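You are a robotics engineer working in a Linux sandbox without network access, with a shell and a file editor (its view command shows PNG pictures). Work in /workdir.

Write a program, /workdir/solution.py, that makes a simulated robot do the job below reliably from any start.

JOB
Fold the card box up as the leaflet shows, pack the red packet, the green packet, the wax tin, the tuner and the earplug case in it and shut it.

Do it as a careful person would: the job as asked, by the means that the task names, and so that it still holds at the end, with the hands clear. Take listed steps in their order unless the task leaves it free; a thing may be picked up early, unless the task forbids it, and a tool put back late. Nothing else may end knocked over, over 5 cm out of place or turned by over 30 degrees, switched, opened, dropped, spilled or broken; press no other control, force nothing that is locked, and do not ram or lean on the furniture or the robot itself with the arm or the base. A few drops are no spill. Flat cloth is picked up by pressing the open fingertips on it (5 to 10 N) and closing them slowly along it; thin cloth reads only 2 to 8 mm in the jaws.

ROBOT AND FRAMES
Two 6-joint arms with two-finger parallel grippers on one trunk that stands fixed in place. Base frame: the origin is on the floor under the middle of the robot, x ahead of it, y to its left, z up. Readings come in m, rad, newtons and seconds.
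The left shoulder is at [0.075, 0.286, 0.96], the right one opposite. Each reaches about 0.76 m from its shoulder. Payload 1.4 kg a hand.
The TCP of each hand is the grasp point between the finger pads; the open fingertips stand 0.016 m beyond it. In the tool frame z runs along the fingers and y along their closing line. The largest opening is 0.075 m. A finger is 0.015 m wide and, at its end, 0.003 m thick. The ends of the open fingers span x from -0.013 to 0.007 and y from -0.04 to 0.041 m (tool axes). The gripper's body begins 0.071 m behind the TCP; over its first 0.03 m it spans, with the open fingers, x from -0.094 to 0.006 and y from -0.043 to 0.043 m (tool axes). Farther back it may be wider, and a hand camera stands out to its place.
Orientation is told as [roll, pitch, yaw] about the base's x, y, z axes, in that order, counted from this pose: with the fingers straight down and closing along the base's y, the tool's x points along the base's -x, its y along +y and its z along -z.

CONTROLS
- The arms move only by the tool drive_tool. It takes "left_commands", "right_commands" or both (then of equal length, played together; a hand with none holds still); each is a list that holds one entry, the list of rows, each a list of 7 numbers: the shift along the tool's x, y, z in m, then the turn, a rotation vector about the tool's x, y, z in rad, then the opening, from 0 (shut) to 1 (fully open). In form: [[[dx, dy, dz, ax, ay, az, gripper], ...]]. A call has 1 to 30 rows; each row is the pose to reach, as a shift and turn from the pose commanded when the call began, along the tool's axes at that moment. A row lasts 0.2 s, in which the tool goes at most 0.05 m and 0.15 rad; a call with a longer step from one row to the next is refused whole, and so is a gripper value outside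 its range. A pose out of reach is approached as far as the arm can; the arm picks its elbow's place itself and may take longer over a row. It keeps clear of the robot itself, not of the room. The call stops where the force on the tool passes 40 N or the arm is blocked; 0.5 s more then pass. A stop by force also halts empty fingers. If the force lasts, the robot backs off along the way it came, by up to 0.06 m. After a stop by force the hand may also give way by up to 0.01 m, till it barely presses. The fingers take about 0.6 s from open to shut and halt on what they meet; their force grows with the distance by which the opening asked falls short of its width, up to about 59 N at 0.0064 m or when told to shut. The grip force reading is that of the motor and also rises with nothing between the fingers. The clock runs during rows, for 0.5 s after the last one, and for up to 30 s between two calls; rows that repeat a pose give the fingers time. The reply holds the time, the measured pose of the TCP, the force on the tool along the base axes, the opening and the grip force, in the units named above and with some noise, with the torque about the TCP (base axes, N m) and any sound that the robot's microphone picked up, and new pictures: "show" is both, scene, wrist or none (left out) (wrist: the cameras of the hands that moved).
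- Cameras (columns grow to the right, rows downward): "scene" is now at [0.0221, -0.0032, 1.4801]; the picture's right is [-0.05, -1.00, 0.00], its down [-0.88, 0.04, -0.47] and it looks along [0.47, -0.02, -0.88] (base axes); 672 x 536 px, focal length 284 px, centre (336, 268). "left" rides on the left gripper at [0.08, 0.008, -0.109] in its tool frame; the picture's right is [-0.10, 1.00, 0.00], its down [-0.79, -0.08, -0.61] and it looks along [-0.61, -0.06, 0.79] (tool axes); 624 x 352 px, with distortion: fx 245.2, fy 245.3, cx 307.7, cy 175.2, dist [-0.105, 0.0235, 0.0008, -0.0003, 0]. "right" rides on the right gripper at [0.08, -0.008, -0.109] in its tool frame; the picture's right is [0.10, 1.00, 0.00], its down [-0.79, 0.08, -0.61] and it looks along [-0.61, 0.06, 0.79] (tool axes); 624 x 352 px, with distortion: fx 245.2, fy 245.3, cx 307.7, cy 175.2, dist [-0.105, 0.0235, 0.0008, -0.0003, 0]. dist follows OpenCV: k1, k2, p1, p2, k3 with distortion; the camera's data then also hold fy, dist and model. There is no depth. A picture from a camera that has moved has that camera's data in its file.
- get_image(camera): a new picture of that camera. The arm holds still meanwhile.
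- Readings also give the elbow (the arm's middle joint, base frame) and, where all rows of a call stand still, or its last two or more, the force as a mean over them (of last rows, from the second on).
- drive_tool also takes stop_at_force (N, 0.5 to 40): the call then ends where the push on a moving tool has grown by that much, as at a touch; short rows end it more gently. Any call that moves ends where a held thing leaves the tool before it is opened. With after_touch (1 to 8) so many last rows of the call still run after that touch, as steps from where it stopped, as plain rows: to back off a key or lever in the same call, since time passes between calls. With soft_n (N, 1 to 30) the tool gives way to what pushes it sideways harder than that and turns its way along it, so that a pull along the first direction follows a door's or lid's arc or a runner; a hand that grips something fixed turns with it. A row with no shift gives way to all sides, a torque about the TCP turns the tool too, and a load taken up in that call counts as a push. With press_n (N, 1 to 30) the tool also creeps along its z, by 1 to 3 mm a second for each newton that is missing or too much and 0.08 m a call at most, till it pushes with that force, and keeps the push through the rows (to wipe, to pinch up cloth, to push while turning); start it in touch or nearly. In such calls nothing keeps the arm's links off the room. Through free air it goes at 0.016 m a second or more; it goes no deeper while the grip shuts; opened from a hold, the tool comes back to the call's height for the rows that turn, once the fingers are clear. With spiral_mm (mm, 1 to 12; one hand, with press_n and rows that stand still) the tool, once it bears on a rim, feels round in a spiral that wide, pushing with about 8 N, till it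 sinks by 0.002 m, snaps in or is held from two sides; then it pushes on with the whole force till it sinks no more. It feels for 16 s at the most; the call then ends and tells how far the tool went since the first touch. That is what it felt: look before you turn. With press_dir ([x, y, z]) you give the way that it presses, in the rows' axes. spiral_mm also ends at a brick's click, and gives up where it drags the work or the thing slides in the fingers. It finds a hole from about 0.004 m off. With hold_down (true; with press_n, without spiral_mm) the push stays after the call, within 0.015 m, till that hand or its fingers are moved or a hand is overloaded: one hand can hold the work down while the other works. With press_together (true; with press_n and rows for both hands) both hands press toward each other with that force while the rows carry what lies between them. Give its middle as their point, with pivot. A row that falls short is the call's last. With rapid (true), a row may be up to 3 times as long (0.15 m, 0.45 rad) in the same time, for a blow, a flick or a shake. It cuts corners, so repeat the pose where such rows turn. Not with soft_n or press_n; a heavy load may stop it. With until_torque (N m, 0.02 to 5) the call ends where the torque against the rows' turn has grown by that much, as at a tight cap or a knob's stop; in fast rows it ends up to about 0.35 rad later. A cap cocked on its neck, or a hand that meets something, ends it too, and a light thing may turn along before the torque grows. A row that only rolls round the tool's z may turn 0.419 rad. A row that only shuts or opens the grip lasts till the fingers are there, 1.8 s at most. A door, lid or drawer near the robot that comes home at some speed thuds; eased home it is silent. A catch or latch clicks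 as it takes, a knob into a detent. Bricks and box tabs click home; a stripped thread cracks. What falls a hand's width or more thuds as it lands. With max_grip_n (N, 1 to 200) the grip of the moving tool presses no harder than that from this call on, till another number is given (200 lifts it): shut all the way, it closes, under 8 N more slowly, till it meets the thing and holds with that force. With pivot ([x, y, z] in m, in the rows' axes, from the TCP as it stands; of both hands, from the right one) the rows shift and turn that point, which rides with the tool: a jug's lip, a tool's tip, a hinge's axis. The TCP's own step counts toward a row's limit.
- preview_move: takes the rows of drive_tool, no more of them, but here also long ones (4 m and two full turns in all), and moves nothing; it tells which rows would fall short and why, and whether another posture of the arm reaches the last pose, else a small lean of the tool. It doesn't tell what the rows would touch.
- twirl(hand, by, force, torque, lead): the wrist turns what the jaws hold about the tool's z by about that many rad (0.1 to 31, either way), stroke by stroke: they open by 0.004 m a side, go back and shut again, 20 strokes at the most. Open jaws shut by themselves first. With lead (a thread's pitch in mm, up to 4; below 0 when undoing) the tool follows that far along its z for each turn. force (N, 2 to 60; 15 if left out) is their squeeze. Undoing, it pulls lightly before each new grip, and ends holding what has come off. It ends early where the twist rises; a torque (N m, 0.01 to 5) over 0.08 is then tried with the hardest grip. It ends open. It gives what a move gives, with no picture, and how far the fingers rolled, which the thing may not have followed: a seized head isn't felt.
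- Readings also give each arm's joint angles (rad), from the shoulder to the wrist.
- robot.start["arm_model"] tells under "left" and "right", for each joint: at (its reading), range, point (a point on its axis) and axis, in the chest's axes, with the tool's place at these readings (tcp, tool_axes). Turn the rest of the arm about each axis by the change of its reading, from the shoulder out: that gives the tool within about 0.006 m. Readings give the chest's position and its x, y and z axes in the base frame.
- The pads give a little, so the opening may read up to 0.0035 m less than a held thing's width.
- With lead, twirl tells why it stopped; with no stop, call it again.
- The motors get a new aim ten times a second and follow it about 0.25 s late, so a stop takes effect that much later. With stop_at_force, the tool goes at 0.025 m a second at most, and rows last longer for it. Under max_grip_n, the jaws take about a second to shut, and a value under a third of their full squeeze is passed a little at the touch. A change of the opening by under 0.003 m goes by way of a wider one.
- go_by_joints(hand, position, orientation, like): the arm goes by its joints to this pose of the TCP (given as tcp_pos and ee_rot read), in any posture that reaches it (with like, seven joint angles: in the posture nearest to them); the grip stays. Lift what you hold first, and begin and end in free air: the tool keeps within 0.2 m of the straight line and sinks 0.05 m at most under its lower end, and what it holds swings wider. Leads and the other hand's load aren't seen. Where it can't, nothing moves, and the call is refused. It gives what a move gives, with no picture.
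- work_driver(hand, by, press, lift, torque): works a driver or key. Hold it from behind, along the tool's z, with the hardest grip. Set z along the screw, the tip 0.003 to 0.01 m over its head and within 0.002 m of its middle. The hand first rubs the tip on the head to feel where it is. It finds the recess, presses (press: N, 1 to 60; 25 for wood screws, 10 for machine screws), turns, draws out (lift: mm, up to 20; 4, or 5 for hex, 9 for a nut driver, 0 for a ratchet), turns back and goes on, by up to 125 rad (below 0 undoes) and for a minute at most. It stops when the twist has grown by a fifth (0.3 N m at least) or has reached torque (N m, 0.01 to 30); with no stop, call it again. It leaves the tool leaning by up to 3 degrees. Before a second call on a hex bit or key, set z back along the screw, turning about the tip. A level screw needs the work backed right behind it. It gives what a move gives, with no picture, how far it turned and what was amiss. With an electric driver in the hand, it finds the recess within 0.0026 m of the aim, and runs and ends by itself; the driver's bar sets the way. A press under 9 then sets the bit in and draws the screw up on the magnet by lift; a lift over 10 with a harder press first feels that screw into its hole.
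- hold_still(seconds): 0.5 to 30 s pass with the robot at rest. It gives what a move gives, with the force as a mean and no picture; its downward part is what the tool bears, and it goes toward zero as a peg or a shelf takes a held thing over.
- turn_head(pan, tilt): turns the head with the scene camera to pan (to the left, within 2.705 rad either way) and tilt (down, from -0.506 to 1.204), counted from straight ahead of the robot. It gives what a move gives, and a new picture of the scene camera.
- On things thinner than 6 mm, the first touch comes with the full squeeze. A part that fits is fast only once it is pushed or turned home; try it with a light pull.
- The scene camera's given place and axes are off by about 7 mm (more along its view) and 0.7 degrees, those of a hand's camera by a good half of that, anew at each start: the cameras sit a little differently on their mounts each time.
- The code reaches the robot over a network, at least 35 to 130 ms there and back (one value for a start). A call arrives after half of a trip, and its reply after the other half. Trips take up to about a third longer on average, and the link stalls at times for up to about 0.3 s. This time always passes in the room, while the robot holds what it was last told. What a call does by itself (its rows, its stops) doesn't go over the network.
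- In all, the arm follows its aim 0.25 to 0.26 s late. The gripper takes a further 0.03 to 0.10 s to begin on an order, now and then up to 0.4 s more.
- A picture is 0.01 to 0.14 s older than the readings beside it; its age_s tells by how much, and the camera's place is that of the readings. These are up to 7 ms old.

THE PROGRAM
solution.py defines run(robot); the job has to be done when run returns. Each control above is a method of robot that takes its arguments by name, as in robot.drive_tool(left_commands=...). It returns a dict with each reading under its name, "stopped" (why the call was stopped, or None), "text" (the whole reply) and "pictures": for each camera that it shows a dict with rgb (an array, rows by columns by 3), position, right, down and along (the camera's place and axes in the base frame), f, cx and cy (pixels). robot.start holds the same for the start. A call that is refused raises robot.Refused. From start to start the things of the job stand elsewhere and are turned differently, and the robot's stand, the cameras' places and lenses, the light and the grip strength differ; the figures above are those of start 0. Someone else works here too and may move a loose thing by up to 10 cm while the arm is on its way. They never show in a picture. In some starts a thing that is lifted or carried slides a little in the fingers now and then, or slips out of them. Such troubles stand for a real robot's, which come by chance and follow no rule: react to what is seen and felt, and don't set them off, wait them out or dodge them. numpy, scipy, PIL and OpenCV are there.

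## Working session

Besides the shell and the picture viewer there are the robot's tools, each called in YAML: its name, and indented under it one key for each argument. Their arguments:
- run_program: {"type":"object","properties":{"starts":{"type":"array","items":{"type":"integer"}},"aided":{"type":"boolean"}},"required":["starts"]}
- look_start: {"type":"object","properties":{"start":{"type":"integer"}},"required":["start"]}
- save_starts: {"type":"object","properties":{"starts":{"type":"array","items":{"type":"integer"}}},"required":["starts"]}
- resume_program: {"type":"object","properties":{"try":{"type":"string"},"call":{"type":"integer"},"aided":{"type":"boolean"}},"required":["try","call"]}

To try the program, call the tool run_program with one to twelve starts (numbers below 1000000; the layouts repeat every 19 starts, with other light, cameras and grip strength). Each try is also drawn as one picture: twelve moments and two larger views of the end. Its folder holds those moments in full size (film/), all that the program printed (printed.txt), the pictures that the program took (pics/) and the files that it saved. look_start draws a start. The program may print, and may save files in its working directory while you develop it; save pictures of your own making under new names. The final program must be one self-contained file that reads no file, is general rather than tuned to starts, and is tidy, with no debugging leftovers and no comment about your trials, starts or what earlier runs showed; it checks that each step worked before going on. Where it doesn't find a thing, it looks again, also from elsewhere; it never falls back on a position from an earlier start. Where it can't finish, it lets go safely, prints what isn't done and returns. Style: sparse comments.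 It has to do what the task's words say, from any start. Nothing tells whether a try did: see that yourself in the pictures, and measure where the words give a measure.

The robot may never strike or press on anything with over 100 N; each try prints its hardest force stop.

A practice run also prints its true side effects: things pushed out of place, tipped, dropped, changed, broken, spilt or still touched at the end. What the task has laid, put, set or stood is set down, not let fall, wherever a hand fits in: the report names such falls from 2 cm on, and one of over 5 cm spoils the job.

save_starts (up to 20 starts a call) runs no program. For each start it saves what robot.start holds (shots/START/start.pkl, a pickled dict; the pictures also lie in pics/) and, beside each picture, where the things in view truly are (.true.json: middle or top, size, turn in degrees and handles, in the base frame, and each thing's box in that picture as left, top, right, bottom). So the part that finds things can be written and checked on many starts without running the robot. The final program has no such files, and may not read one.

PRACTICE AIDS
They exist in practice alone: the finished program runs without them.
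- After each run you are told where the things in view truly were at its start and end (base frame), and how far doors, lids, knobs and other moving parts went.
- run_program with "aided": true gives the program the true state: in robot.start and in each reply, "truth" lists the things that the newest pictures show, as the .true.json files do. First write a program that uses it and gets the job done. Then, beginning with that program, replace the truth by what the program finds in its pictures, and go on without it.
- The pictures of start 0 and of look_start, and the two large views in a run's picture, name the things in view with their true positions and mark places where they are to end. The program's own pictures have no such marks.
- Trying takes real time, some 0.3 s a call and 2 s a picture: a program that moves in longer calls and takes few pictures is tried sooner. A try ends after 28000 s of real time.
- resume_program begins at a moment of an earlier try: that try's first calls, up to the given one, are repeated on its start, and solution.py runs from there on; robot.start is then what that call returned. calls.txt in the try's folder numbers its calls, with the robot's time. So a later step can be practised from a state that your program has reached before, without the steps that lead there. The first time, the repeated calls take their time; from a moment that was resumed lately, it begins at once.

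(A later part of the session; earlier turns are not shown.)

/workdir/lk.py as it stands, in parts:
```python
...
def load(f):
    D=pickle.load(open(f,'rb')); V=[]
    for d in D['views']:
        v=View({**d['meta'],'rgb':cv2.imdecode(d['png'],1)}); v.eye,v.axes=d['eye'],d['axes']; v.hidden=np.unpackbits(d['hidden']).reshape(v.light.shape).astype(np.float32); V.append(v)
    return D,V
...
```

```bash
cd /workdir; cat src/p4_vision.py src/p4b_track.py src/p5_moves.py src/p5b_push.py
```

```text
class View:
    """A picture with its camera."""

    def __init__(self, picture):
        self.eye = vec(*picture['position'])
        self.axes = Rotation.from_matrix(np.c_[picture['right'], picture['down'], picture['along']]).as_matrix()
        self.focal = vec(picture['f'], picture.get('fy', picture['f']))
        self.centre = vec(picture['cx'], picture['cy'])
        self.lens = picture.get('dist', np.zeros(5))
        self.rgb = cv2.GaussianBlur(picture['rgb'].astype(np.float32), (0, 0), 0.6)
        self.light = self.rgb.sum(2)
        self.brown = (self.rgb[..., 0] - self.rgb[..., 2]) / (self.light + 30)
        self.hidden = np.zeros_like(self.light)

    def project(self, points, nudge=np.zeros(6)):
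        local = (points - self.eye - nudge[:3]) @ (rotv(nudge[3:]) @ self.axes)
        depth = np.maximum(local[..., 2], 0.01)
        x, y = local[..., 0] / depth, local[..., 1] / depth
        k1, k2, p1, p2 = self.lens[:4]
        r2 = x * x + y * y
        gain = 1 + k1 * r2 + k2 * r2 * r2
        return self.centre + self.focal * np.stack([x * gain + 2 * p1 * x * y + p2 * (r2 + 2 * x * x),
                                                    y * gain + p1 * (r2 + 2 * y * y) + 2 * p2 * x * y], -1)

    def shift(self, nudge):
        self.eye, self.axes = self.eye + nudge[:3], rotv(nudge[3:]) @ self.axes

    def sees(self, pixels):
        inside = (pixels > 3).all(-1) & (pixels < vec(*self.light.shape[::-1]) - 4).all(-1)
        return inside & (sample(self.hidden, pixels) < 0.01)

    def hide(self, spheres):
        for *centre, radius in spheres:
            depth = (centre - self.eye) @ self.axes[:, 2]
            if depth > 0.1:
                cv2.circle(self.hidden, np.int32(self.project(vec(*centre)).clip(-9999, 9999)), int(self.focal[0] * (radius + 0.012) / depth), 1, -1)

    def ridges(self):
        """For each pixel, how surely it lies on an edge, as a vector at twice that edge's angle."""
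        shade = np.dstack([np.log(self.light + 20), 4 * self.brown])
        shade -= 0.8 * cv2.GaussianBlur(shade, (0, 0), 4)
        u, v = (cv2.Sobel(shade, -1, *order, scale=1 / 8) for order in ((1, 0), (0, 1)))
        strongest = cv2.dilate((u * u + v * v).sum(2), np.ones((5, 5))) + 0.018 ** 2
        return np.dstack([(u * u - v * v).sum(2), (2 * u * v).sum(2)]) / strongest[..., None]

    def plan(self, image, low, high, step, z):
        """The picture laid on a level plane; rows run along x and columns along y."""
        x, y = np.meshgrid(np.arange(low[0], high[0], step), np.arange(low[1], high[1], step), indexing='ij')
        return sample(image, self.project(np.stack([x, y, np.full_like(x, z)], -1)))


def sample(image, pixels):
    grid = np.clip(pixels, -9, 9999).astype(np.float32).reshape(len(pixels), -1, 2)
    found = cv2.remap(image, grid[..., 0], grid[..., 1], cv2.INTER_LINEAR, borderMode=cv2.BORDER_REPLICATE)
    return found.reshape(pixels.shape[:-1] + image.shape[2:])


def find_outline(view, box, turns, pull=0.0):
    """Match the box's outline on the whole table, with a pull toward its last place; gives the box and a score."""
    step, low, half = 0.005, vec(-0.1, -0.5), 64
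    brown = view.plan(view.brown, low, (1.0, 0.9), step, TABLE)
    table, card = np.percentile(brown[80:150, 70:190], (20, 90))
    mask = np.clip((brown - table) / (card - table), 0, 1).astype(np.float32)
    mask[view.plan(view.hidden, low, (1.0, 0.9), step, TABLE) > 0] = 0.5
    places = low + (np.moveaxis(np.indices(np.subtract(mask.shape, 2 * half)), 0, -1) + half) * step
    handicap, best = pull * np.linalg.norm(places - box.place[:2], axis=2), (-np.inf, None)
    for turn in turns:
        turned, shape = box.changed({'yaw': box['yaw'] + turn}), np.zeros((2 * half + 1, 2 * half + 1), np.float32)
        for name in PANELS:
            rays = turned.corners(name) - view.eye
            corners = (view.eye + rays * (TABLE - view.eye[2]) / rays[:, 2:])[:, :2] - box.place[:2]
            cv2.fillPoly(shape, [np.int32(np.round((corners / step + half)[:, ::-1] * 16))], 1, shift=4)
        ring = cv2.dilate(shape, np.ones((7, 7))) - shape
        _, score, _, (j, i) = cv2.minMaxLoc(cv2.matchTemplate(mask, shape / shape.sum() - ring / ring.sum(), cv2.TM_CCORR) - handicap)
        if score > best[0]:
            best = score, turned.changed(dict(zip('xy', places[i, j])))
    return best[::-1]


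def edges_in(view, box):
    """The box's edges that a camera sees, with their pixels, outward normals and lengths in the picture."""
    points, out, along, crease, outline, panel = box.edges(view.eye)
    pixels = view.project(points)
    run = view.project(points + 0.001 * along) - pixels
    normal = unit(run[:, ::-1] * [1, -1] + 1e-9)
    normal *= np.sign(((view.project(points + 0.001 * out) - pixels) * normal).sum(1))[:, None]
    return points, outline, crease, panel, pixels, normal, np.linalg.norm(run, axis=1)


def match_edges(view, box, reach):
    """Seek the box's edges and creases in the picture, within reach pixels of where they should be."""
    points, outline, crease, panel, pixels, normal, _ = edges_in(view, box)
    lines = pixels[:, None] + normal[:, None] * np.arange(-reach - 2, reach + 2.1, 0.25)[None, :, None]
    light = np.log(sample(view.light, lines) + 1)
    fall = -gaussian_filter1d(sample(view.brown, lines), 4, order=1, mode='nearest') / 0.004
    dip = gaussian_filter1d(light, 8, order=2, mode='nearest', truncate=8) / 0.00025
    change = np.hypot(gaussian_filter1d(light, 3, order=1, mode='nearest') / 0.008, fall)
    flat = points[:, 2] < TABLE + 1.5 * CARD
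    flat &= ~crease | (np.abs([box[name] for name in PANELS])[panel] < 30)
    score = np.where(flat[:, None], np.where(crease[:, None], dip, fall), change)[:, 8:-8]
    best, each = score.argmax(1), np.arange(len(score))
    found = lines[each, best + 8]
    good = (score[each, best] > 1) & (best > 0) & (best < score.shape[1] - 1) & view.sees(found) & view.sees(pixels)
    good &= np.where(crease, flat & (reach <= 10), outline | (reach <= 4))
    return points[good], found[good], normal[good], panel[good]


def align_camera(view, box, shift, turn, reaches):
    """Correct the camera by the flat blank; returns the covariance of its pose, or None."""
    for reach in reaches:
        points, found, normal, _ = match_edges(view, box, reach)
        if len(points) < 60:
            return None
        fit = least_squares(lambda n: np.r_[((view.project(points, n) - found) * normal).sum(1), n[:3] / shift, n[3:] / turn],
                            np.zeros(6), loss='cauchy', f_scale=reach / 6, x_scale=0.02)
        view.shift(fit.x)
    if np.median(np.abs(fit.fun)) > 0.5 or len(points) < 150:
        return None
    return np.linalg.inv(fit.jac.T @ fit.jac)


def swing_camera(view, box):
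    """Turn a badly known camera roughly onto the blank."""
    points, out, _, _, keep, _ = box.edges(view.eye)
    inner, outer = (points - 0.01 * out)[keep], (points + 0.01 * out)[keep]

    def contrast(nudge):
        a, b = view.project(inner, nudge), view.project(outer, nudge)
        return ((sample(view.brown, a) - sample(view.brown, b)) * (view.sees(a) & view.sees(b))).sum()
    turns = np.radians(np.arange(-12, 12.1, 1.5))
    view.shift(max((np.r_[0, 0, 0, view.axes @ [a, b, 0]] for a in turns for b in turns), key=contrast))


def gripper_mask(views):
    """The pixels that stay dark in all of a hand's pictures."""
    light = np.median([v.light / np.median(v.light[:150]) for v in views], 0)
    dark = light < (np.percentile(light[170:, 200:420], 25) + np.median(light[60:110, 220:400])) / 2
    _, parts = cv2.connectedComponents(dark.astype(np.uint8))
    gripper = parts == np.bincount(parts[-50:, 225:400][dark[-50:, 225:400]], minlength=1).argmax()
    return cv2.dilate(cv2.morphologyEx(gripper.astype(np.float32), cv2.MORPH_CLOSE, np.ones((25, 25))), np.ones((9, 9)))


def survey_poses(arm, box, count):
    """Varied poses from which the hand's camera sees much of the blank."""
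    rng, found = np.random.default_rng(0), []
    for _ in range(1500):
        target = box.at(rng.uniform(-70, 70), rng.uniform(-110, 130), 0)
        R = rz(arm.bearing(target)) @ ry(rng.uniform(-40, 25)) @ rx(rng.uniform(-45, 45)) @ rz(rng.uniform(-100, 100)) @ DOWN
        look, camera = R @ [-0.61, 0, 0.79], R @ [0.08, 0, -0.109]
        p = target + look * (rng.uniform(0.08, 0.13) + camera[2]) / min(look[2], -0.1) - camera
        if look[2] < -0.55 and arm.joints(p, R)[1] > 0.25 and arm.room(p, R) > 0.045:
            found.append((p, R, OPENING))
            if len(found) == 80:
                break
    if len(found) < count:
        raise Trouble(f'the {arm.name} hand cannot look at the blank')
    joints = np.array([arm.joints(p, R)[0] for p, R, _ in found]) * [1.5, 1.5, 1, 1, 1, 0.6]
    chosen = [0]
    while len(chosen) < count:
        chosen.append(np.linalg.norm(joints[:, None] - joints[chosen], axis=2).min(1).argmax())
    return [found[i] for i in sorted(chosen, key=lambda i: joints[i, 5])]


def fit_arm(arm, sightings):
    """The errors of an arm that explain where its camera was seen to be; strays are left out."""
    def misfit(error):
        parts = [(error - arm.PRIOR) / arm.SPREAD]
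        for q, levers, eye, axes, weight in sightings:
            p, R = arm.camera(*arm.placed(q, levers, error), error)
            parts.append(weight @ np.r_[p - eye, cv2.Rodrigues(R @ axes.T)[0][:, 0]])
        return np.concatenate(parts)
    error = arm.error
    while len(sightings) >= 4:
        fit = least_squares(misfit, error, x_scale=0.01, ftol=1e-3)
        error, off = fit.x, np.sqrt((fit.fun[len(error):].reshape(-1, 6) ** 2).mean(1))
        if off.max() < 2.5:
            note('cal', arm.name, len(off), off.mean(), 'off', np.degrees(fit.x[:6]), 'base', fit.x[6:9] * 1e3, 'sag', fit.x[11:16] * 100, 'cam', fit.x[16:19] * 1e3)
            return error, len(sightings)
        del sightings[off.argmax()]
    raise Trouble(f'the {arm.name} camera does not make out the blank')


def calibrate(hands, h, box):
    """Find an arm's errors from its camera's pictures of the flat blank."""
    arm, shots = hands.arms[h], []
    for pose in survey_poses(arm, box, 11):
        with contextlib.suppress(Trouble):
            hands.travel(h, pose, wait=2)
            shots.append((hands.picture(h), *hands.reading(h)))
    if len(shots) < 6:
        raise Trouble(f'the {h} hand cannot look at the blank')
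    arm.hidden = gripper_mask([view for view, _, _ in shots])
    for rough in (True, False):
        sightings = []
        for view, p, R in shots:
            view.hidden, (view.eye, view.axes) = arm.hidden, hands.camera(h, p, R)
            if rough:
                swing_camera(view, box)
            spread = align_camera(view, box, 0.02, 0.1, (24, 16, 10, 6, 4) if rough else (10, 6, 4, 3))
            if spread is not None:
                q = arm.joints(p, R)[0]
                weight = np.linalg.inv(np.linalg.cholesky(spread + np.diag([0.0005] * 3 + [0.0015] * 3) ** 2))
                sightings.append((q, arm.levers(q), view.eye, view.axes, weight))
        arm.error, count = fit_arm(arm, sightings)
    if count < 7:
        raise Trouble(f'the pictures of the {h} camera disagree')


PLACE = ['x', 'y', 'yaw']


def refine(views, box, spreads, reaches):
    """Fit the box's state to the edges in the pictures; spreads tells how far each figure may be off."""
    keys, start = list(spreads), box
    scale = vec(*spreads.values())
    for reach in reaches:
        rows, gaps = [], []
        for view in views:
            points, found, normal, panel = match_edges(view, box, reach)
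            pixels = view.project(points)
            rows.append(np.array([((view.project(points + 1e-3 * box.motion(key, points, panel)) - pixels) * normal).sum(1)
                                  for key in keys]).T * 1e3 * scale)
            gaps.append(((found - pixels) * normal).sum(1))
        rows, gaps, step = np.vstack(rows), np.concatenate(gaps), np.zeros(len(keys))
        moved = vec(*(box[key] - start[key] for key in keys)) / scale
        for width in (reach / 2, reach / 4, reach / 6):
            weight = 1 / (1 + ((gaps - rows @ step) / width) ** 2)
            step = np.linalg.solve(rows.T * weight @ rows + np.eye(len(keys)), rows.T @ (weight * gaps) - moved)
        box = box.changed({key: box[key] + by for key, by in zip(keys, step * scale)})
    return box


def silhouette(view, box):
    shape = np.zeros(view.light.shape, np.uint8)
    for name in PANELS:
        cv2.fillConvexPoly(shape, np.int32(view.project(box.corners(name)).clip(-2000, 2000) * 16), 1, shift=4)
    return shape


def card_map(view, box):
    """From 1 where the picture has the card's colour to -1 where it has not."""
    shape = silhouette(view, box)
    near = (cv2.dilate(shape, np.ones((41, 41))) > 0) & (view.hidden == 0)
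    table, card = np.percentile(view.brown[near], (15, 80)) if near.any() else (0, 1)
    level = (view.brown - table) / (card - table + 1e-6)
    return np.clip(np.minimum(4 * level - 2, 9 - 4 * level), -1, 1) * (view.hidden == 0)


def support(views, maps, box):
    """How well the pictures bear out the box's edges and outline."""
    total = sum(0.06 * cards[silhouette(view, box) > 0].sum() for view, cards in zip(views, maps))
    for view in views:
        _, _, crease, _, pixels, normal, length = edges_in(view, box)
        (u, v), (a, b) = normal.T, sample(view.ridges, pixels).T
        total += ((np.maximum(0, a * (u * u - v * v) + b * 2 * u * v) - 0.25) * np.sqrt(np.minimum(length, 0.7)))[view.sees(pixels) & ~crease].sum()
    return total


def track(views, box, unsure, loose):
    """The box as the pictures show it; unsure creases may stand at any angle, loose ones may have given a little."""
    place = {'x': 0.01, 'y': 0.01, 'yaw': 3}
    found = find_outline(views[0], box, range(-30, 31, 3), 1.0)[0]
    maps = [card_map(view, found) for view in views[:2]]
    box = max((refine(views[:1], guess, place, (6, 4, 3)) for guess in (box, found)), key=lambda guess: support(views, maps, guess))
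    for name in sorted(unsure, key=lambda name: len(lineage(name))) * (1 + (len(unsure) > 1)):
        angles = np.r_[box[name], np.arange(0, 94, 2) if name in ('back', 'lid') else np.arange(0, 118, 4)]
        scores = [support(views, maps, box.changed({name: angle})) - 0.02 * abs(angle - box[name]) for angle in angles]
        box = refine(views, box.changed({name: angles[np.argmax(scores)]}), {**place, name: 5}, (3,))
    for name in loose:
        give = max(range(-30, 19, 6), key=lambda by: support(views, maps, box.changed({name: box[name] + by})) - 12 * (by != 0))
        box = box.changed({name: box[name] + give})
    return refine(views, box, {**place, **dict.fromkeys(loose, 0.25), **dict.fromkeys(unsure, 4)}, (4, 3, 2))


def tool_axes(fingers, closing):
    return np.c_[cross(closing, fingers), closing, fingers]


def tip_pose(tips, fingers, closing, gap):
    return tips - FINGERTIP * fingers, tool_axes(fingers, closing), gap


def raised(pose, by):
    return pose[0] + by * UP, pose[1], pose[2]


def backed(pose, by):
    return pose[0] - by * pose[1][:, 2], pose[1], pose[2]


def opened(pose, gap):
    return pose[0], pose[1], gap


def swing(start, end, step=12):
    return np.linspace(start, end, int(abs(end - start) / step) + 2)


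class Crease:
    """Poses of a hand at one spot of a crease whose parent panel lies on the table."""

    def __init__(self, arm, box, name, spot, length):
        p, R = box.frame()
        self.arm, self.length = arm, length
        self.place, self.way = p + R @ vec(*spot, 0) / 1000, R @ PANELS[name][2]
        self.flip = np.sign(cross(UP, self.way) @ (arm.base - self.place))
        self.slant = max(range(0, 31, 5), key=lambda slant: min(
            0.15, *(arm.margin(*self.hand(self.place + r * self.ray(a), a, 0, slant)[:2]) for a, r in ((36, 0.06), (150, 0.02)))))

    def ray(self, angle):
        return np.cos(np.radians(angle)) * self.way + np.sin(np.radians(angle)) * UP

    def hand(self, tips, angle, gap, slant=None):
        slant = np.radians(self.slant if slant is None else slant)
        back = np.cos(slant) * self.ray(angle) + np.sin(slant) * self.flip * cross(UP, self.way)
        return tip_pose(tips, -back, self.flip * self.ray(angle - 90), gap)

    def pinch(self, angle, press, spare=0.0):
        """One fingertip presses just inside the crease, the other is at the flap's edge."""
        sink = 0.00015 * press * UP
        inner = self.place - (0.002 + min(spare, 0.005)) * self.way + CARD / 2 * UP - sink
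        outer = self.place + (self.length + spare) * self.ray(angle) + CARD / 2 * self.ray(angle - 90) - 0.67 * sink
        tilt = np.degrees(np.arcsin(unit(outer - inner)[2]))
        return self.arm.pushing(self.hand((inner + outer) / 2, 90 + tilt, np.linalg.norm(outer - inner), 0), -press * UP, inner)

    def grip(self, angle, radius, gap=0.0):
        """The pads on both faces of the flap."""
        return self.hand(self.place + radius * self.ray(angle), angle, gap)


def carried(pose, box, places):
    """The poses of a hand that slides the box through places given as x, y and yaw."""
    p, R, gap = pose
    path, last = [], vec(box['x'], box['y'], box['yaw'])
    for place in places:
        for x, y, yaw in np.linspace(last, place, len(swing(last[2], place[2])))[1:]:
            turn = rz(yaw - box['yaw'])
            path.append((vec(x, y, TABLE) + turn @ (p - box.at(0, 0, 0)), turn @ R, gap))
        last = place
    return path


def station(arm, spot, bearing, radius, yaw):
    """The box's place that has a spot of it at a bearing and radius from an arm, turned by yaw from that bearing."""
    centre = arm.root + rz(bearing) @ vec(radius, 0, 0) - rz(bearing + yaw) @ vec(*spot, 0) / 1000
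    return vec(centre[0], centre[1], bearing + yaw)


def on_inner_wall(crease, front, top, inner, reach, off=0.0):
    total = front + top + inner
    return (crease.place + 0.045 * crease.ray(front) + 0.007 * crease.ray(front + top)
            + reach * crease.ray(total) + off * crease.ray(total - 90))


def sprung(angle):
    """Where a crease comes to rest after it was bent this far."""
    return max(0, 0.58 * angle - 8)


class Clutter:
    """How far each place of the table is from the other things on it."""

    LOW, HIGH, STEP = vec(0.0, -0.5), vec(1.0, 0.8), 0.005

    def __init__(self, view, box):
        shade = np.log(view.rgb + 25)
        busy = cv2.morphologyEx(shade, cv2.MORPH_GRADIENT, np.ones((3, 3))).max(2)
        taken = np.uint8(view.plan(busy, self.LOW, self.HIGH, self.STEP, TABLE) > 0.25)
        card = np.zeros_like(taken)
        for _, _, _, outline in PANELS.values():
            cv2.fillPoly(card, [np.int32(self.cells(np.array([box.at(x, y, 0) for x, y in outline * 1000])))], 1)
        taken[cv2.dilate(card, np.ones((7, 7))) > 0] = 0
        taken[:int(TABLE_FROM / self.STEP)] = 0
        self.distance = cv2.distanceTransform(1 - taken, cv2.DIST_L2, 5) * self.STEP

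    def cells(self, points):
        return ((points[..., :2] - self.LOW) / self.STEP)[..., ::-1]

    def gap(self, points):
        i, j = (np.clip(np.int32((points[..., k] - self.LOW[k]) / self.STEP), 0, n - 1) for k, n in enumerate(self.distance.shape))
        return self.distance[i, j]

    def crowding(self, places, rim):
        """How much of an outline lies on or near other things when the box is at these places."""
        return np.maximum(0, 1 - self.gap(spread_out(places, rim)) / 0.02).mean(-1)


def spread_out(places, points):
    """Points of the box's frame on the table, for each row of x, y and yaw."""
    flat = (points[..., 0] + 1j * points[..., 1]) * np.exp(1j * np.radians(places[..., 2:]))
    return places[..., None, :2] + np.stack([flat.real, flat.imag], -1)


def pushes():
    """Ways to push the flat blank by an edge: the spot, the way inward, and the places it then goes through."""
    balance, gyration, found = vec(0, 0.054, 0), 0.132, []
    spots = [((136.5, y), (-1, 0)) for y in (-88, -45, 0, 45, 85)] + [((124.5, 200), (-1, 0)), ((87.5, -148), (-1, 0))]
    spots += [((x, 287), (0, -1)) for x in (12, 50)] + [((x, -167), (0, 1)) for x in (12, 50)]
    for (at, way), s, skew, length in itertools.product(spots, (1, -1), (-0.18, 0.18), (0.025, 0.05, 0.08, 0.12, 0.17, 0.22)):
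        spot, inward = vec(s * at[0], at[1], 0) / 1000, vec(s * way[0], way[1], 0)
        force = inward + skew * cross(UP, inward)
        spin = cross(spot - balance, force)[2] / gyration ** 2
        pole = balance + cross(UP, force) / spin
        turns = np.linspace(0, np.degrees(length / np.linalg.norm(spot - pole)) * np.sign(spin), 5)
        found.append((spot, inward, [[*(pole - rz(a) @ pole)[:2], a] for a in turns]))
    return [np.array(part) for part in zip(*found)]


def plan_push(arm, box, clutter):
    """The first of up to three pushes that bring the blank to its first station, as the fingertip's path."""
    spots, inward, steps = pushes()
    places, costs, firsts, best = box.place[None], np.zeros(1), None, (np.inf, 0)
    for _ in range(3):
        ways = np.concatenate([spread_out(places[:, None], steps), places[:, None, None, 2:] + steps[..., 2:]], -1)
        tips = spread_out(ways[:, :, [0, 0, 1, 2, 3, 4]], (spots[:, None] - inward[:, None] * np.c_[[0.022] + [0.004] * 5])[:, :, None])[..., 0, :]
        reach = np.linalg.norm(tips - arm.root[:2], axis=-1)
        barred = (reach < 0.21) | (reach > 0.57) | (tips[..., 0] < TABLE_FROM) | (clutter.gap(tips) < 0.025)
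        barred = barred.any(-1) | ((reach[..., 1:] > 0.46) & (np.diff(reach) > 0.4 * np.linalg.norm(np.diff(tips, axis=2), axis=-1))).any(-1)
        cost = costs[:, None] + 1 + 100 * barred + 25 * clutter.crowding(ways[:, :, 1:], box.rim()).sum(-1)
        cost = (cost + np.maximum(0, np.maximum(200 * (TABLE_FROM + 0.03 - ways[..., 0]), 30 * (ways[..., 1] - 0.3))).max(-1)).ravel()
        if firsts is None:
            paths, firsts = tips[0], np.arange(len(spots))
        else:
            firsts = np.repeat(firsts, len(spots))
        places = ways[:, :, -1].reshape(-1, 3)
        total = cost + np.interp(off_first_station(arm, places), (0, 0.65, 1.2, 12), (0, 0.5, 10, 55))
        order = np.argsort(total)
        best = min(best, (total[order[0]], firsts[order[0]]))
        keep = order[np.sort(np.unique(np.round(places[order] / [0.04, 0.04, 15]), axis=0, return_index=True)[1])[:30]]
        places, costs, firsts = places[keep], cost[keep], firsts[keep]
    note('plan', best[0]); PLAN[:] = [steps[best[1]]]
    if best[0] > 100:
        raise Trouble('the blank cannot be pushed into place')
    return np.c_[paths[best[1]], np.full(6, TABLE)]


def off_first_station(arm, places):
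    """How far the left side's crease is from lying along a ray from the arm, in easy reach; up to 1 will do."""
    spot = spread_out(places, vec(-0.0915, 0.02)[None])[..., 0, :] - arm.root[:2]
    bearing = np.degrees(np.arctan2(spot[..., 1], spot[..., 0]))
    return np.linalg.norm([(np.linalg.norm(spot, axis=-1) - 0.335) / 0.048, (bearing + 13) / 19,
                           wrap(places[..., 2] + 92 - bearing) / 17], 4, axis=0)
PLAN = []
```

```bash
cd /workdir; cat src/p6_job.py src/p8_main.py; cat stub.py dry.py L.sh T.sh
```

```text
SETTING = 25
SIDES = {-1: 'left', 1: 'right'}
LOCKED = {'front': 89.5, 'top': 82, 'inner': 97, **{name: 89.5 for name in PANELS if name.endswith(('side', 'front ear'))}}


class Bench:
    """The hands, what is known of the box, and the moves that all folds share."""

    def __init__(self, robot):
        self.robot, self.hands = robot, Hands(robot)
        self.box = self.clutter = None
        self.working, self.further = [], collections.Counter()

    @property
    def left(self):
        return self.hands.arms['left']

    @property
    def right(self):
        return self.hands.arms['right']

    def achieve(self, what, creases, done, action, tries=8):
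        """Repeat an action until its result is seen."""
        self.working = creases
        for _ in range(tries):
            if done():
                return
            mark(self, what)
            try:
                action()
            except Trouble as trouble:
                note('TROUBLE', str(trouble)[:70], trace(trouble))
                print(f'{what}: {trouble}')
                self.hands.withdraw()
                self.look()
        if not done():
            raise Failure(what)

    def expect(self, changes):
        self.box = self.box.changed(changes)

    def watch(self):
        for h in ('right', 'left'):
            self.hands.park(h)
        return [self.hands.picture(name) for name in ('scene', 'right', 'left')]

    def look(self, changes=None):
        """See how the box lies now; changes are the angles that the last move should have left."""
        fixed = LOCKED if self.hands.clicks else {}
        unsure = [name for name in (self.working if changes is None else changes) if name not in fixed]
        guess = self.box.changed({**(changes or {}), **fixed})
        loose = [name for name in PANELS if guess[name] > 35 and name not in (*unsure, *fixed, 'back', 'lid')]
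        seen = track(self.watch(), guess, unsure, loose)
        self.box = seen.changed({name: (seen[name] + guess[name]) / 2 for name in unsure
                                 if abs(seen[name] - guess[name]) < 7 and name not in ('back', 'lid')})

    def find_flat(self):
        """Find the flat blank with the head's camera; tells how far it has moved."""
        hands, before = self.hands, self.box
        for h in sorted(hands.arms, key=lambda h: -abs(hands.pose(h)[0][1])):
            hands.park(h, aside=True)
        for pan in (0.1, 0.4, -0.3):
            if hands.head is None:
                self.robot.turn_head(pan=pan, tilt=1.1)
                hands.hold(1)
            view = hands.picture('scene')
            box, score = find_outline(view, Box(0.4, 0.2, 0), range(-180, 180, 3))
            if score > 0.45:
                break
        else:
            raise Failure('finding the blank')
        self.box = refine([view], box, {'x': 0.02, 'y': 0.02, 'yaw': 5}, (6, 4, 3, 2))
        if hands.head is None and align_camera(view, self.box, 0.007, 0.012, (4, 3, 2)) is not None:
            hands.head = view.eye, view.axes
        self.clutter = Clutter(view, self.box)
        note('flat', score, self.box.place * [1e3, 1e3, 1], off_first_station(self.left, self.box.place))
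        return np.inf if before is None else np.linalg.norm(self.box.at(0, 200, 0) - before.at(0, 200, 0))

    def learn_arm(self, h):
        for _ in range(3):
            try:
                calibrate(self.hands, h, self.box)
                good = True
            except Trouble as trouble:
                note('TROUBLE', trouble)
                good = False
            if self.find_flat() < 0.003 and good:
                return
            self.hands.arms[h].error = Arm.PRIOR.copy()
        raise Failure(f'gauging the {h} arm')

    def push_blank(self):
        """Push the flat blank by an edge, with the fingertips sliding lightly on the table."""
        path = []
        for tip in plan_push(self.left, self.box, self.clutter):
            lean = np.interp(np.linalg.norm((tip - self.left.root)[:2]), (0.43, 0.57), (0, 36))
            R = rz(self.left.bearing(tip)) @ ry(-lean) @ DOWN
            path.append(self.left.pushing((tip - R @ [0.005, 0, FINGERTIP], R, 0.001), -3 * UP, tip))
        self.hands.travel('left', raised(path[0], 0.025))
        self.hands.go('left', path[0], *path, speed=0.05, wait=2)
        self.hands.go('left', raised(path[-1], 0.04), speed=0.08)

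    def lay_blank(self):
        for _ in range(12):
            if off_first_station(self.left, self.box.place) < 1:
                return
            try:
                self.push_blank()
            except Trouble:
                self.hands.withdraw()
            self.find_flat()
        raise Failure('pushing the blank into reach')

    def crease(self, name, spot, length=0.0):
        return Crease(self.left, self.box, name, spot, length)

    def lift_flap(self, crease, to=55, spare=0.005):
        """One fingertip pins the card by the crease while the other hooks the flap's edge and lifts it."""
        hands, above = self.hands, crease.pinch(0, 0, 0.005)
        hands.travel('left', raised(crease.pinch(0, 0, spare), 0.008), 0.1)
        hands.settle('left', raised(above, 0.005))
        hands.go('left', crease.pinch(0, 4, 0.005), crease.pinch(0, 4), crease.pinch(0, 4), crease.pinch(0, 21), speed=0.04)
        hands.go('left', opened(crease.pinch(0, 21), 0.02), max_grip_n=12, wait=3)
        for angle in swing(10, to):
            hands.go('left', opened(crease.pinch(angle, min(21, 29 - angle / 4)), 0.02), turn=0.3)
            if hands.gap('left') < crease.length - 0.01:
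                break
        note(' lift', angle, round(hands.gap('left') * 1e3))
        hands.go('left', crease.pinch(angle - 5, 0, 0.007), raised(crease.pinch(angle / 2, 0, 0.007), 0.07))

    def grasp(self, *path):
        self.hands.go('left', *path, speed=0.06, max_grip_n=200, wait=4)
        if not 0.0008 < self.hands.gap('left') < 0.0055:
            raise Trouble('the card is not between the fingers')

    def take_flap(self, crease, rest):
        """Get the pads on both faces of a raised flap; returns its angle and the fingertips' radius."""
        hands, angle = self.hands, max(rest, 36)
        edge = crease.place + crease.length * crease.ray(rest)
        overlap = min(crease.length - 0.014, 0.028, (edge[2] - TABLE - 0.008) / np.sin(np.radians(angle)))
        mouth = edge + crease.ray(angle + 90) * (0.008 if rest < 36 else 0)
        hands.travel('left', crease.hand(mouth + 0.02 * crease.ray(angle) + 0.03 * UP, max(angle, 50), 0.026), 0.1)
        hands.go('left', crease.hand(mouth + 0.015 * crease.ray(angle), angle, 0.026),
                 crease.hand(mouth - overlap * crease.ray(angle), angle, 0.026), speed=0.08)
        self.grasp(*[crease.grip(angle, crease.length - overlap, gap) for gap in (0.02, 0.01, 0)])
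        return angle, crease.length - overlap

    def let_go(self, h, gap=0.025):
        pose = opened(self.hands.aim(h), gap)
        self.hands.go(h, pose, pose, pose, backed(pose, 0.04))

    def fold_flap(self, name, spot, length, to, most, slant=0):
        """Raise a flap, or bend a raised one so far over that it springs back to where it should stand."""
        crease = self.crease(name, spot, length)
        crease.slant = max(crease.slant, slant)
        if length * np.sin(np.radians(self.box[name])) < 0.0135:
            self.lift_flap(crease)
            return self.look({name: 23 + self.box[name] / 2})
        start, radius = self.take_flap(crease, self.box[name])
        deep = length - radius > 0.018
        end = min(most, to + self.further[name]) if deep else 85
        self.hands.go('left', *[crease.grip(a, radius) for a in swing(start, end)], wait=2)
        if deep:
            self.further[name] += 4
            for _ in range(self.further[name] // 4):
                self.hands.hold(SETTING)
        note(' bent', self.robot.true.get(name))
        self.hands.go('left', *[crease.grip(a, radius) for a in swing(end, sprung(end) + (10 if deep else 2))])
        self.let_go('left')
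        self.look({name: sprung(end) + 9.5 * deep})

    def slide_box(self, *places):
        """Take the box by a standing side and slide it."""
        box, grips = self.box, []
        for (y, slant), s, flip in itertools.product(((0, 0), (25, 0), (50, 0), (45, 18), (45, -18)), SIDES, (1, -1)):
            name = f'{SIDES[s]} side'
            if box[name] > 55 and (y < 30 or box[f'{SIDES[s]} back ear'] < 20):
                crease, angle = self.crease(name, (91.5 * s, y), 0.045), min(box[name] + 1, 90)
                crease.flip = flip
                grips.append(crease.hand(crease.place + 0.02 * crease.ray(angle), angle, 0, slant))
        if not grips:
            raise Trouble('no side stands to take the box by')
        grip = max(grips, key=lambda g: min(map(self.left.ease, [g, backed(g, 0.04), *carried(g, box, places), *carried(backed(g, 0.04), box, places)])))
        self.hands.travel('left', opened(backed(grip, 0.04), 0.03), 0.1)
        self.grasp(opened(grip, 0.03), grip)
        path = list(itertools.takewhile(lambda pose: self.left.margin(*pose[:2]) > 0, carried(grip, box, places)))
        self.hands.go('left', grip, *path, speed=0.12, turn=0.5, wait=1)
        p, R = self.hands.pose('left')
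        turn = R @ grip[1].T
        self.expect(dict(zip(PLACE, (*(p + turn @ (box.at(0, 0, 0) - grip[0]))[:2], wrap(box['yaw'] + np.degrees(rotvec(turn)[2]))))))
        self.let_go('left')
        self.look({})

    def bring(self, place, within=0.02):
        """Slide the box to a place, round the other things, unless it lies there."""
        for _ in range(4):
            here = self.box.place
            way = place - here
            if np.linalg.norm(way[:2]) < within and abs(way[2]) < 350 * within:
                return
            goal = here + way / np.ceil(abs(way[2]) / 135 + 1e-6)

            def cost(aside):
                places = np.vstack([np.linspace(end, (here + goal) / 2 + aside, 6) for end in (here, goal)])
                return self.clutter.crowding(places, self.box.rim()).sum() + np.linalg.norm(aside) + (places[-1, 0] < 0.3)
            aside = min((vec(x, y, 0) for x in (0, -0.04) for y in (0, -0.04, 0.04) if abs(way[2]) > 40 or x == y == 0), key=cost)
            self.slide_box((here + goal) / 2 + aside, goal)

    def near_arm(self, x, y, yaw):
        """A place for the box, following the left arm's own offset."""
        return vec(max(x + self.left.error[6], TABLE_FROM + 0.02), y + self.left.error[7], yaw)

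    def pin(self, h, y, press):
        """Shut fingertips pin the card, leaning toward their own arm."""
        crease = Crease(self.hands.arms[h], self.box, *(('back', (-15, y)) if h == 'left' else ('front', (10, y))), 0)
        pose = crease.hand(crease.place + 0.003 * UP, 48, 0, 0)
        self.hands.travel(h, raised(pose, 0.02), 0.1)
        self.hands.go(h, pose, crease.arm.pushing(pose, -press * UP, crease.place), speed=0.08)
        return pose


class Folder(Bench):
    """The folds of the leaflet."""

    def fold_side(self, s):
        name = f'{SIDES[s]} side'
        if s > 0:
            self.bring(station(self.left, (91.5, 20), -22, 0.31, -90), 0.035)
        elif self.box[name] < 12 and off_first_station(self.left, self.box.place) > 1.25:
            self.lay_blank()
        self.fold_flap(name, (91.5 * s, 20), 0.045, 140, 143)

    def swing_ear(self, side, end):
        """One fingertip pins the flat wall while the other swings the ear in."""
        self.bring(self.near_arm(0.315, 0.17, -68) if end > 0 else self.near_arm(0.35, 0.19, 10))
        box, hands, name = self.box, self.hands, f"{SIDES[side]} {'back' if end > 0 else 'front'} ear"
        pin = box.at(35 * side, 92 if end > 0 else -108, 3)

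        def compass(angle, press):
            foot = pin - 0.0001 * press * UP
            span = box.at((91.5 - 40 * np.sin(np.radians(angle))) * side, (68.5 + 40 * np.cos(np.radians(angle))) * end, 3) - pin
            span += np.interp(angle, (70, 105), (0.14, 0.45)) * np.linalg.norm(span) * UP
            closing = unit(span)
            pose = tip_pose(foot + span / 2, unit(closing * closing[2] - UP), -side * end * closing, np.linalg.norm(span))
            return self.left.pushing(pose, -press * UP, foot)
        arc = swing(0, (140 if end > 0 else 120) + min(self.further[name], 8))
        hands.travel('left', raised(compass(-26, 0), 0.05), 0.1)
        hands.go('left', raised(compass(-26, 0), 0.008), speed=0.08, max_grip_n=200)
        hands.go('left', compass(-26, 16), *[compass(a, 16) for a in arc], speed=0.05, turn=0.5, wait=2)
        self.further[name] += 4
        hands.hold(SETTING)
        note(' swung', self.robot.true.get(name))
        hands.go('left', *[compass(a, 16) for a in swing(arc[-1], 48)], compass(48, 0), raised(compass(48, 0), 0.07), speed=0.1)
        self.look({name: 93 if end > 0 else 76})

    def curl_front(self):
        """Bend the crease at the top of the front wall while that wall is pinned flat."""
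        self.bring(station(self.left, (-22, -116.5), -20, 0.3, 8))
        hands = self.hands
        if self.box['top'] + self.box['inner'] < 13:
            self.lift_flap(self.crease('top', (-22, -116.5), 0.0495))
            self.expect({'inner': 5})
            return self.look({'top': 14})
        crease = Crease(self.right, self.box, 'top', (50, -116.5), 0.0495)
        crease.flip = 1

        def curling(angle, push, radius=0.03):
            tip = crease.place + radius * crease.ray(angle) + 0.002 * crease.ray(angle - 90)
            return self.right.pushing(crease.hand(tip + 0.01 * crease.ray(130), 40, 0.02, -5), push * crease.ray(angle + 95), tip)
        held = self.pin('left', -104, 20)
        hands.travel('right', backed(curling(8, 0, 0.055), 0.05), 0.1)
        hands.go('right', curling(8, 0, 0.055), max_grip_n=30)
        hands.go('right', curling(12, 1, 0.04), curling(25, 3), curling(40, 6), *[curling(a, 7) for a in range(55, 131, 15)], speed=0.05, wait=2)
        hands.hold(10)
        note(' curled', self.robot.true.get('top'), self.robot.true.get('inner'))
        hands.go('right', curling(100, 2), curling(70, 0), backed(curling(60, 0), 0.04))
        hands.go('left', held, backed(held, 0.06))
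        self.expect({'inner': 10})
        self.look({'top': 66})

    def hold_side(self, side, press):
        """The left hand grips a side, sets it upright and holds the box down by it."""
        crease = self.crease(f'{SIDES[side]} side', (91.5 * side, 58), 0.045)
        start, upright = (crease.hand(crease.place + 0.024 * crease.ray(a), a, 0, 25 * side * crease.flip) for a in (80, 92))
        self.hands.travel('left', opened(backed(start, 0.04), 0.03), 0.1)
        self.hands.go('left', opened(start, 0.03), start, max_grip_n=200, wait=3)
        self.hands.go('left', self.left.pushing(upright, -press * UP - crease.way, upright[0]), speed=0.08)
        return upright

    def roll_front(self):
        """Raise the front wall, roll the inner wall over the ears and squeeze its tabs home."""
        if self.box['front'] < 13:
            self.bring(station(self.left, (-22, -116.5), -20, 0.3, 8), 0.05)
            self.lift_flap(self.crease('front', (-18, -71.5), 0.047), spare=0.02)
            return self.look({'front': 22})
        self.bring(self.near_arm(0.36, 0.16, -20), 0.015)
        hands, crease = self.hands, Crease(self.right, self.box, 'front', (30, -71.5), 0.045)
        crease.flip = 1

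        def raising(front, push):
            tip = crease.place + 0.038 * crease.ray(front) + 0.002 * crease.ray(front - 90)
            return self.right.pushing(crease.hand(tip + 0.035 * crease.ray(130), 40, 0.07, -5), push * crease.ray(front + 95), tip)

        def rolling(top, inner, angle):
            tip, across = on_inner_wall(crease, 90, top, inner, 0.031, CARD / 2), crease.ray(angle - 90)
            gap = (CARD / 2 - (tip - crease.place) @ crease.way) / (across @ crease.way)
            return crease.hand(tip + gap / 2 * across, angle, gap, -18)

        def astride(height, width, gap, slant=-18):
            return crease.hand(crease.place + height * UP - (width - CARD) / 2 * crease.way, 88, gap, slant)

        def lean(pose, push, press, **options):
            hands.go('right', self.right.pushing(pose, -push * crease.way - press * UP, pose[0]), speed=0.06, **options)
        held = self.pin('left', 35, 18)
        hands.travel('right', backed(raising(12, 0), 0.06), 0.1)
        hands.go('right', raising(12, 0), max_grip_n=200)
        hands.go('right', *[raising(*k) for k in ((25, 2.5), (40, 5), (55, 6), (70, 7), (85, 8), (91, 9))], speed=0.06)
        lean(rolling(65, 12, 50), 7, 2)
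        lean(rolling(80, 15, 58), 6, 6)
        hands.go('left', held)
        hands.go('left', self.hold_side(-1, 0))
        self.let_go('left')
        held = self.hold_side(1, 8)
        note(' held', self.robot.news())
        lean(rolling(90, 30, 76), 2, 4)
        lean(rolling(90, 60, 88), 2, 4)
        lean(astride(0.006, 0.034, 0.034), 2, 4, wait=3)
        lean(astride(0.006, 0.034, 0.034), 2, 0)
        lean(astride(0.006, 0.012, 0), 1, 0, wait=5)
        for slant in (-8, -22, -8, -18):
            lean(astride(0.007, 0.01, 0, slant), 1, 0)
        note(' squeezed', hands.gap('right') * 1e3, self.robot.news())
        lean(astride(0.007, 0.01, 0), 1, 0, max_grip_n=10, wait=5)
        hands.move({'right': [astride(0.007, 0.01, 0)], 'left': [held]})
        self.let_go('left')
        self.let_go('right', 0.04)
        self.look({'front': 54, 'top': 65, 'inner': 40})

    def fold_tuck(self):
        self.bring(station(self.left, (-20, 249.5), 12, 0.29, 0), 0.03)
        self.fold_flap('flap', (-20, 249.5), 0.0375, 120, 128)

    def fold_wing(self, s):
        self.bring(station(self.left, (86.5 * s, 195), *((2, 0.3) if s > 0 else (-20, 0.32)), 90), 0.03)
        self.fold_flap(f'{SIDES[s]} wing', (86.5 * s, 203), 0.038, 151, 153, 14)

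    def lid_spot(self, hinge, back, lid, radius):
        return hinge.place + 0.045 * hinge.ray(back) + radius * hinge.ray(back + lid) + CARD / 2 * hinge.ray(back + lid - 90)

    def tipping(self, back, lid, push, radius=0.115, gap=0.0):
        """A left fingertip on the outside of the lid."""
        hinge = self.crease('back', (-10, 71.5))
        tip = self.lid_spot(hinge, back, lid, radius)
        return self.left.pushing(hinge.hand(tip + gap / 2 * hinge.ray(-50), 40, gap, 10), push * hinge.ray(back + lid + 100), tip)

    def stand_lid(self):
        """Reach behind the open lid and push it upright."""
        back, lid = self.box['back'], self.box['lid']
        self.hands.travel('left', self.tipping(back, lid - 9, 0, 0.17), 0.2)
        self.hands.go('left', self.tipping(back, lid - 9, 0),
                      *[self.tipping(a, lid, 1.2) for a in swing(back, 91)], speed=0.1)

    def raise_back(self):
        """Lift the lid by its flap, or push it on until the back wall stands."""
        self.bring(self.near_arm(0.33, 0.15, -5), 0.025)
        hands, start, flap = self.hands, self.box['back'], self.box['flap']
        crease = self.crease('back', (-20, 71.5))

        def grip(back, gap=0.0):
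            return crease.hand(crease.place + 0.178 * crease.ray(back) + 0.016 * crease.ray(back + flap), back + flap, gap, 0)
        held = self.pin('right', 0, 9)
        if start < 15:
            hands.travel('left', backed(grip(start, 0.03), 0.04), 0.1)
            self.grasp(grip(start, 0.03), grip(start))
            hands.go('left', *map(grip, swing(start, 64)), wait=2)
            hands.hold(SETTING)
            hands.go('left', *map(grip, swing(64, 30)))
            self.let_go('left')
        else:
            self.stand_lid()
            hands.go('left', self.tipping(92, 10, 1.5), wait=2)
            hands.hold(SETTING)
            note(' up', self.robot.true.get('back'), self.robot.true.get('lid'))
            hands.go('left', *[self.tipping(a, 0, 0) for a in swing(92, 40)], self.tipping(40, 0, 0, 0.18), speed=0.1)
        hands.go('right', held, backed(held, 0.09))
        self.look({'back': 22 if start < 15 else 46})

    def shut(self):
        """The left hand folds the lid down and backs the box while the right pushes the flap in."""
        hands, rest, start = self.hands, self.box['flap'], min(self.box['lid'], 35)
        hinge, wall = self.crease('back', (-10, 71.5)), Crease(self.right, self.box, 'front', (-10, -71.5), 0)

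        def on_lid(lid, push, backing=0):
            tip = self.lid_spot(hinge, 90, lid, 0.062)
            span = hinge.place + 0.004 * hinge.way + 0.0355 * UP - tip
            pose = hinge.hand(tip + span / 2, 90 + np.degrees(np.arcsin(unit(span)[2])), np.linalg.norm(span), 10)
            return self.left.pushing(pose, push * hinge.ray(lid + 180) - backing * hinge.way, tip)

        def on_flap(lid, flap, push):
            total = 90 + lid + flap
            tip = hinge.place + 0.045 * UP + 0.133 * hinge.ray(90 + lid) + 0.023 * hinge.ray(total) + 0.003 * hinge.ray(total - 90)
            return self.right.pushing(wall.hand(tip, 42, 0, 0), push * hinge.ray(total + 90), tip)
        stop = wall.hand(wall.place + 0.034 * UP + 0.004 * wall.way, 42, 0, 0)
        hands.travel('right', backed(stop, 0.03), 0.1)
        hands.go('right', stop)
        self.stand_lid()
        hands.move({'left': [self.tipping(90, start + (35 - start) * t, 1 + 2 * t, 0.115 - 0.053 * t, 0.07 * t) for t in np.linspace(0, 1, 5)]
                    + [on_lid(a, 3) for a in swing(43, 63)],
                    'right': [self.right.pushing(stop, -1.5 * wall.way, stop[0])]}, speed=0.08)
        hands.go('right', backed(stop, 0.04), raised(backed(stop, 0.04), 0.05), on_flap(63, rest - 35, 0))
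        hands.go('right', on_flap(63, rest - 5, 0))
        for flap in (85, 100, 118):
            push = max(0, flap - rest) / 9
            hands.move({'left': [on_lid(63, 3, 0.7 * push)], 'right': [on_flap(63, flap, push)]}, speed=0.06)
        note(' pushed', self.robot.news())
        for lid in (70, 79):
            hands.move({'left': [on_lid(lid, 6, 0.7 * push)], 'right': [on_flap(lid, 118, push)]}, speed=0.04)
        hands.move({'left': [on_lid(80, 5)], 'right': [on_flap(79, 100, 0), backed(on_flap(77, 90, 0), 0.06)]}, speed=0.08)
        hands.go('left', on_lid(90, 10), speed=0.05, wait=3)
        hands.hold(SETTING)
        hands.go('left', on_lid(90, 0), backed(opened(on_lid(90, 0), OPENING), 0.12), speed=0.06)
        self.look({'back': 88, 'lid': 92, 'flap': 87})

    def fold_up(self):
        def fold(name, least, action, *arguments):
            self.achieve(f'folding the {name}', [name], lambda: self.box[name] > least, lambda: action(*arguments))
        for s in SIDES:
            fold(f'{SIDES[s]} side', 75, self.fold_side, s)
        for s in (1, -1):
            fold(f'{SIDES[s]} front ear', 63, self.swing_ear, s, -1)
        self.achieve('bending the top of the front wall', ['top'], lambda: self.box['top'] + self.box['inner'] > 58, self.curl_front)
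        self.achieve('locking the front wall', ['front', 'top', 'inner'], lambda: self.hands.clicks, self.roll_front)
        fold('flap', 58, self.fold_tuck)
        for s in (1, -1):
            fold(f'{SIDES[s]} wing', 83.5, self.fold_wing, s)
        for s in (1, -1):
            fold(f'{SIDES[s]} back ear', 87, self.swing_ear, s, 1)
        fold('back', 35, self.raise_back)


class Job(Folder):
    def prepare(self):
        self.find_flat()
        self.learn_arm('left')
        self.lay_blank()
        self.learn_arm('right')
import sys, time
sys.path.insert(0,'/workdir')
import dev, exp
def run(robot):
    spy=dev.Spy(robot)
    try: exp.main(spy)
    except Exception as e: dev.note('ERR',dev.trace(e),repr(e))
    dev.note('END',spy.n,'calls',round(time.time()-dev.T0),'s wall',round(time.process_time()),'s cpu')
import dev,traceback
dev.MODE[0]='dry'; dev.Hands.picture=lambda s,n:None
import exp
dev.MODE[0]='dry'
dev.note=exp.note=lambda *a:a[0] in('unreachable','TROUBLE') and print(*a)
r=dev.Fake(); s=dev.Spy(r)
try: (exp.dry if hasattr(exp,'dry') else exp.main)(s); print('dry ok',r.rows*.2,'s',s.n,'calls')
except Exception as e: print('DRY ERR',[f'{f.name}:{f.lineno}' for f in traceback.extract_tb(e.__traceback__)][1:],repr(e))
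for d in $(ls -d /workdir/runs/* | tail -${1:-1}); do echo "== $(basename $d)"; sed -E 's/  +/ /g; s/\[ /[/g' $d/log.txt; done
awk -v a=$2 -v b=$3 '$1>=a && $1<=b' /workdir/runs/$1/trace.txt | cut -c1-${4:-260}
```

```bash
cd /workdir; ls shots | head -30 | tr '\n' ' '; ls shots/0 shots/0/pics; python3 - <<'E'
import json,glob,numpy as np
for s in range(19):
    T={}
    for f in glob.glob(f'shots/{s}/pics/*.true.json'):
        d=json.load(open(f)); d=d if isinstance(d,list) else d.get('things',d)
        for t in d: T[t['name']]=t
    it=[t for n,t in T.items() if n in('red packet','green packet','wax tin','tuner','earplug case')]
    print(s,[round(float(np.hypot(t['centre'][0]-.06,t['centre'][1]+.3)),2) for t in it],[(n[:9],*np.round(t['centre'][:2],2).tolist(),round(t['size'][2]*1e3)) for n,t in T.items() if 'centre' in t and 'size' in t and t not in it and not n.startswith('card box') and t['centre'][0]<.72 and t['centre'][1]<.2])
print(T.keys()); print(it[0])
E
```

```text
0 1 10 11 12 13 14 15 16 17 18 2 3 4 5 6 7 8 9 shots/0:
pics
start.pkl

shots/0/pics:
000_left.json
000_left.png
000_left.true.json
000_right.json
000_right.png
000_right.true.json
000_scene.json
000_scene.png
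000_scene.true.json
0 [0.48, 0.4, 0.51, 0.43, 0.51] []
1 [0.29, 0.37, 0.29, 0.38, 0.35] [('goods tra', 0.39, -0.27, 12)]
2 [0.42, 0.42, 0.49, 0.49, 0.55] []
3 [0.37, 0.33, 0.43, 0.4, 0.48] [('goods tra', 0.46, -0.2, 12)]
4 [0.55, 0.63, 0.51, 0.59, 0.53] []
5 [0.51, 0.48, 0.44, 0.41, 0.36] []
6 [0.52, 0.46, 0.48, 0.41, 0.4] []
7 [0.48, 0.4, 0.46, 0.37, 0.4] [('goods tra', 0.47, -0.24, 12)]
8 [0.43, 0.38, 0.38, 0.32, 0.3] [('goods tra', 0.4, -0.27, 12)]
9 [0.38, 0.47, 0.37, 0.46, 0.42] []
10 [0.45, 0.52, 0.49, 0.56, 0.57] []
11 [0.28, 0.3, 0.35, 0.37, 0.42] [('goods tra', 0.41, -0.25, 12)]
12 [0.49, 0.49, 0.42, 0.42, 0.35] []
13 [0.35, 0.43, 0.32, 0.41, 0.35] [('goods tra', 0.42, -0.28, 12)]
14 [0.39, 0.44, 0.33, 0.38, 0.3] [('goods tra', 0.37, -0.13, 12)]
15 [0.36, 0.45, 0.38, 0.46, 0.45] [('goods tra', 0.45, -0.14, 12), ('red patch', 0.72, -0.16, 76)]
16 [0.42, 0.5, 0.41, 0.5, 0.46] []
17 [0.34, 0.42, 0.33, 0.42, 0.38] []
18 [0.39, 0.35, 0.33, 0.28, 0.25] [('goods tra', 0.35, -0.22, 12)]
dict_keys(['card box', 'red packet', 'card box inside', 'green packet', 'wax tin', 'tuner', 'earplug case', 'card box front wall', 'card box wall top', 'card box right front ear', 'card box right side', 'card box inner wall', 'goods tray', 'card box back wall', 'card box left front ear', 'card box right back ear'])
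{'name': 'red packet', 'centre': [0.432, -0.2, 0.734], 'size': [0.056, 0.04, 0.018], 'yaw': -105.0, 'tilt': 0, 'foot_top_z': [0.725, 0.743], 'box': [121, 139, 164, 173]}
```

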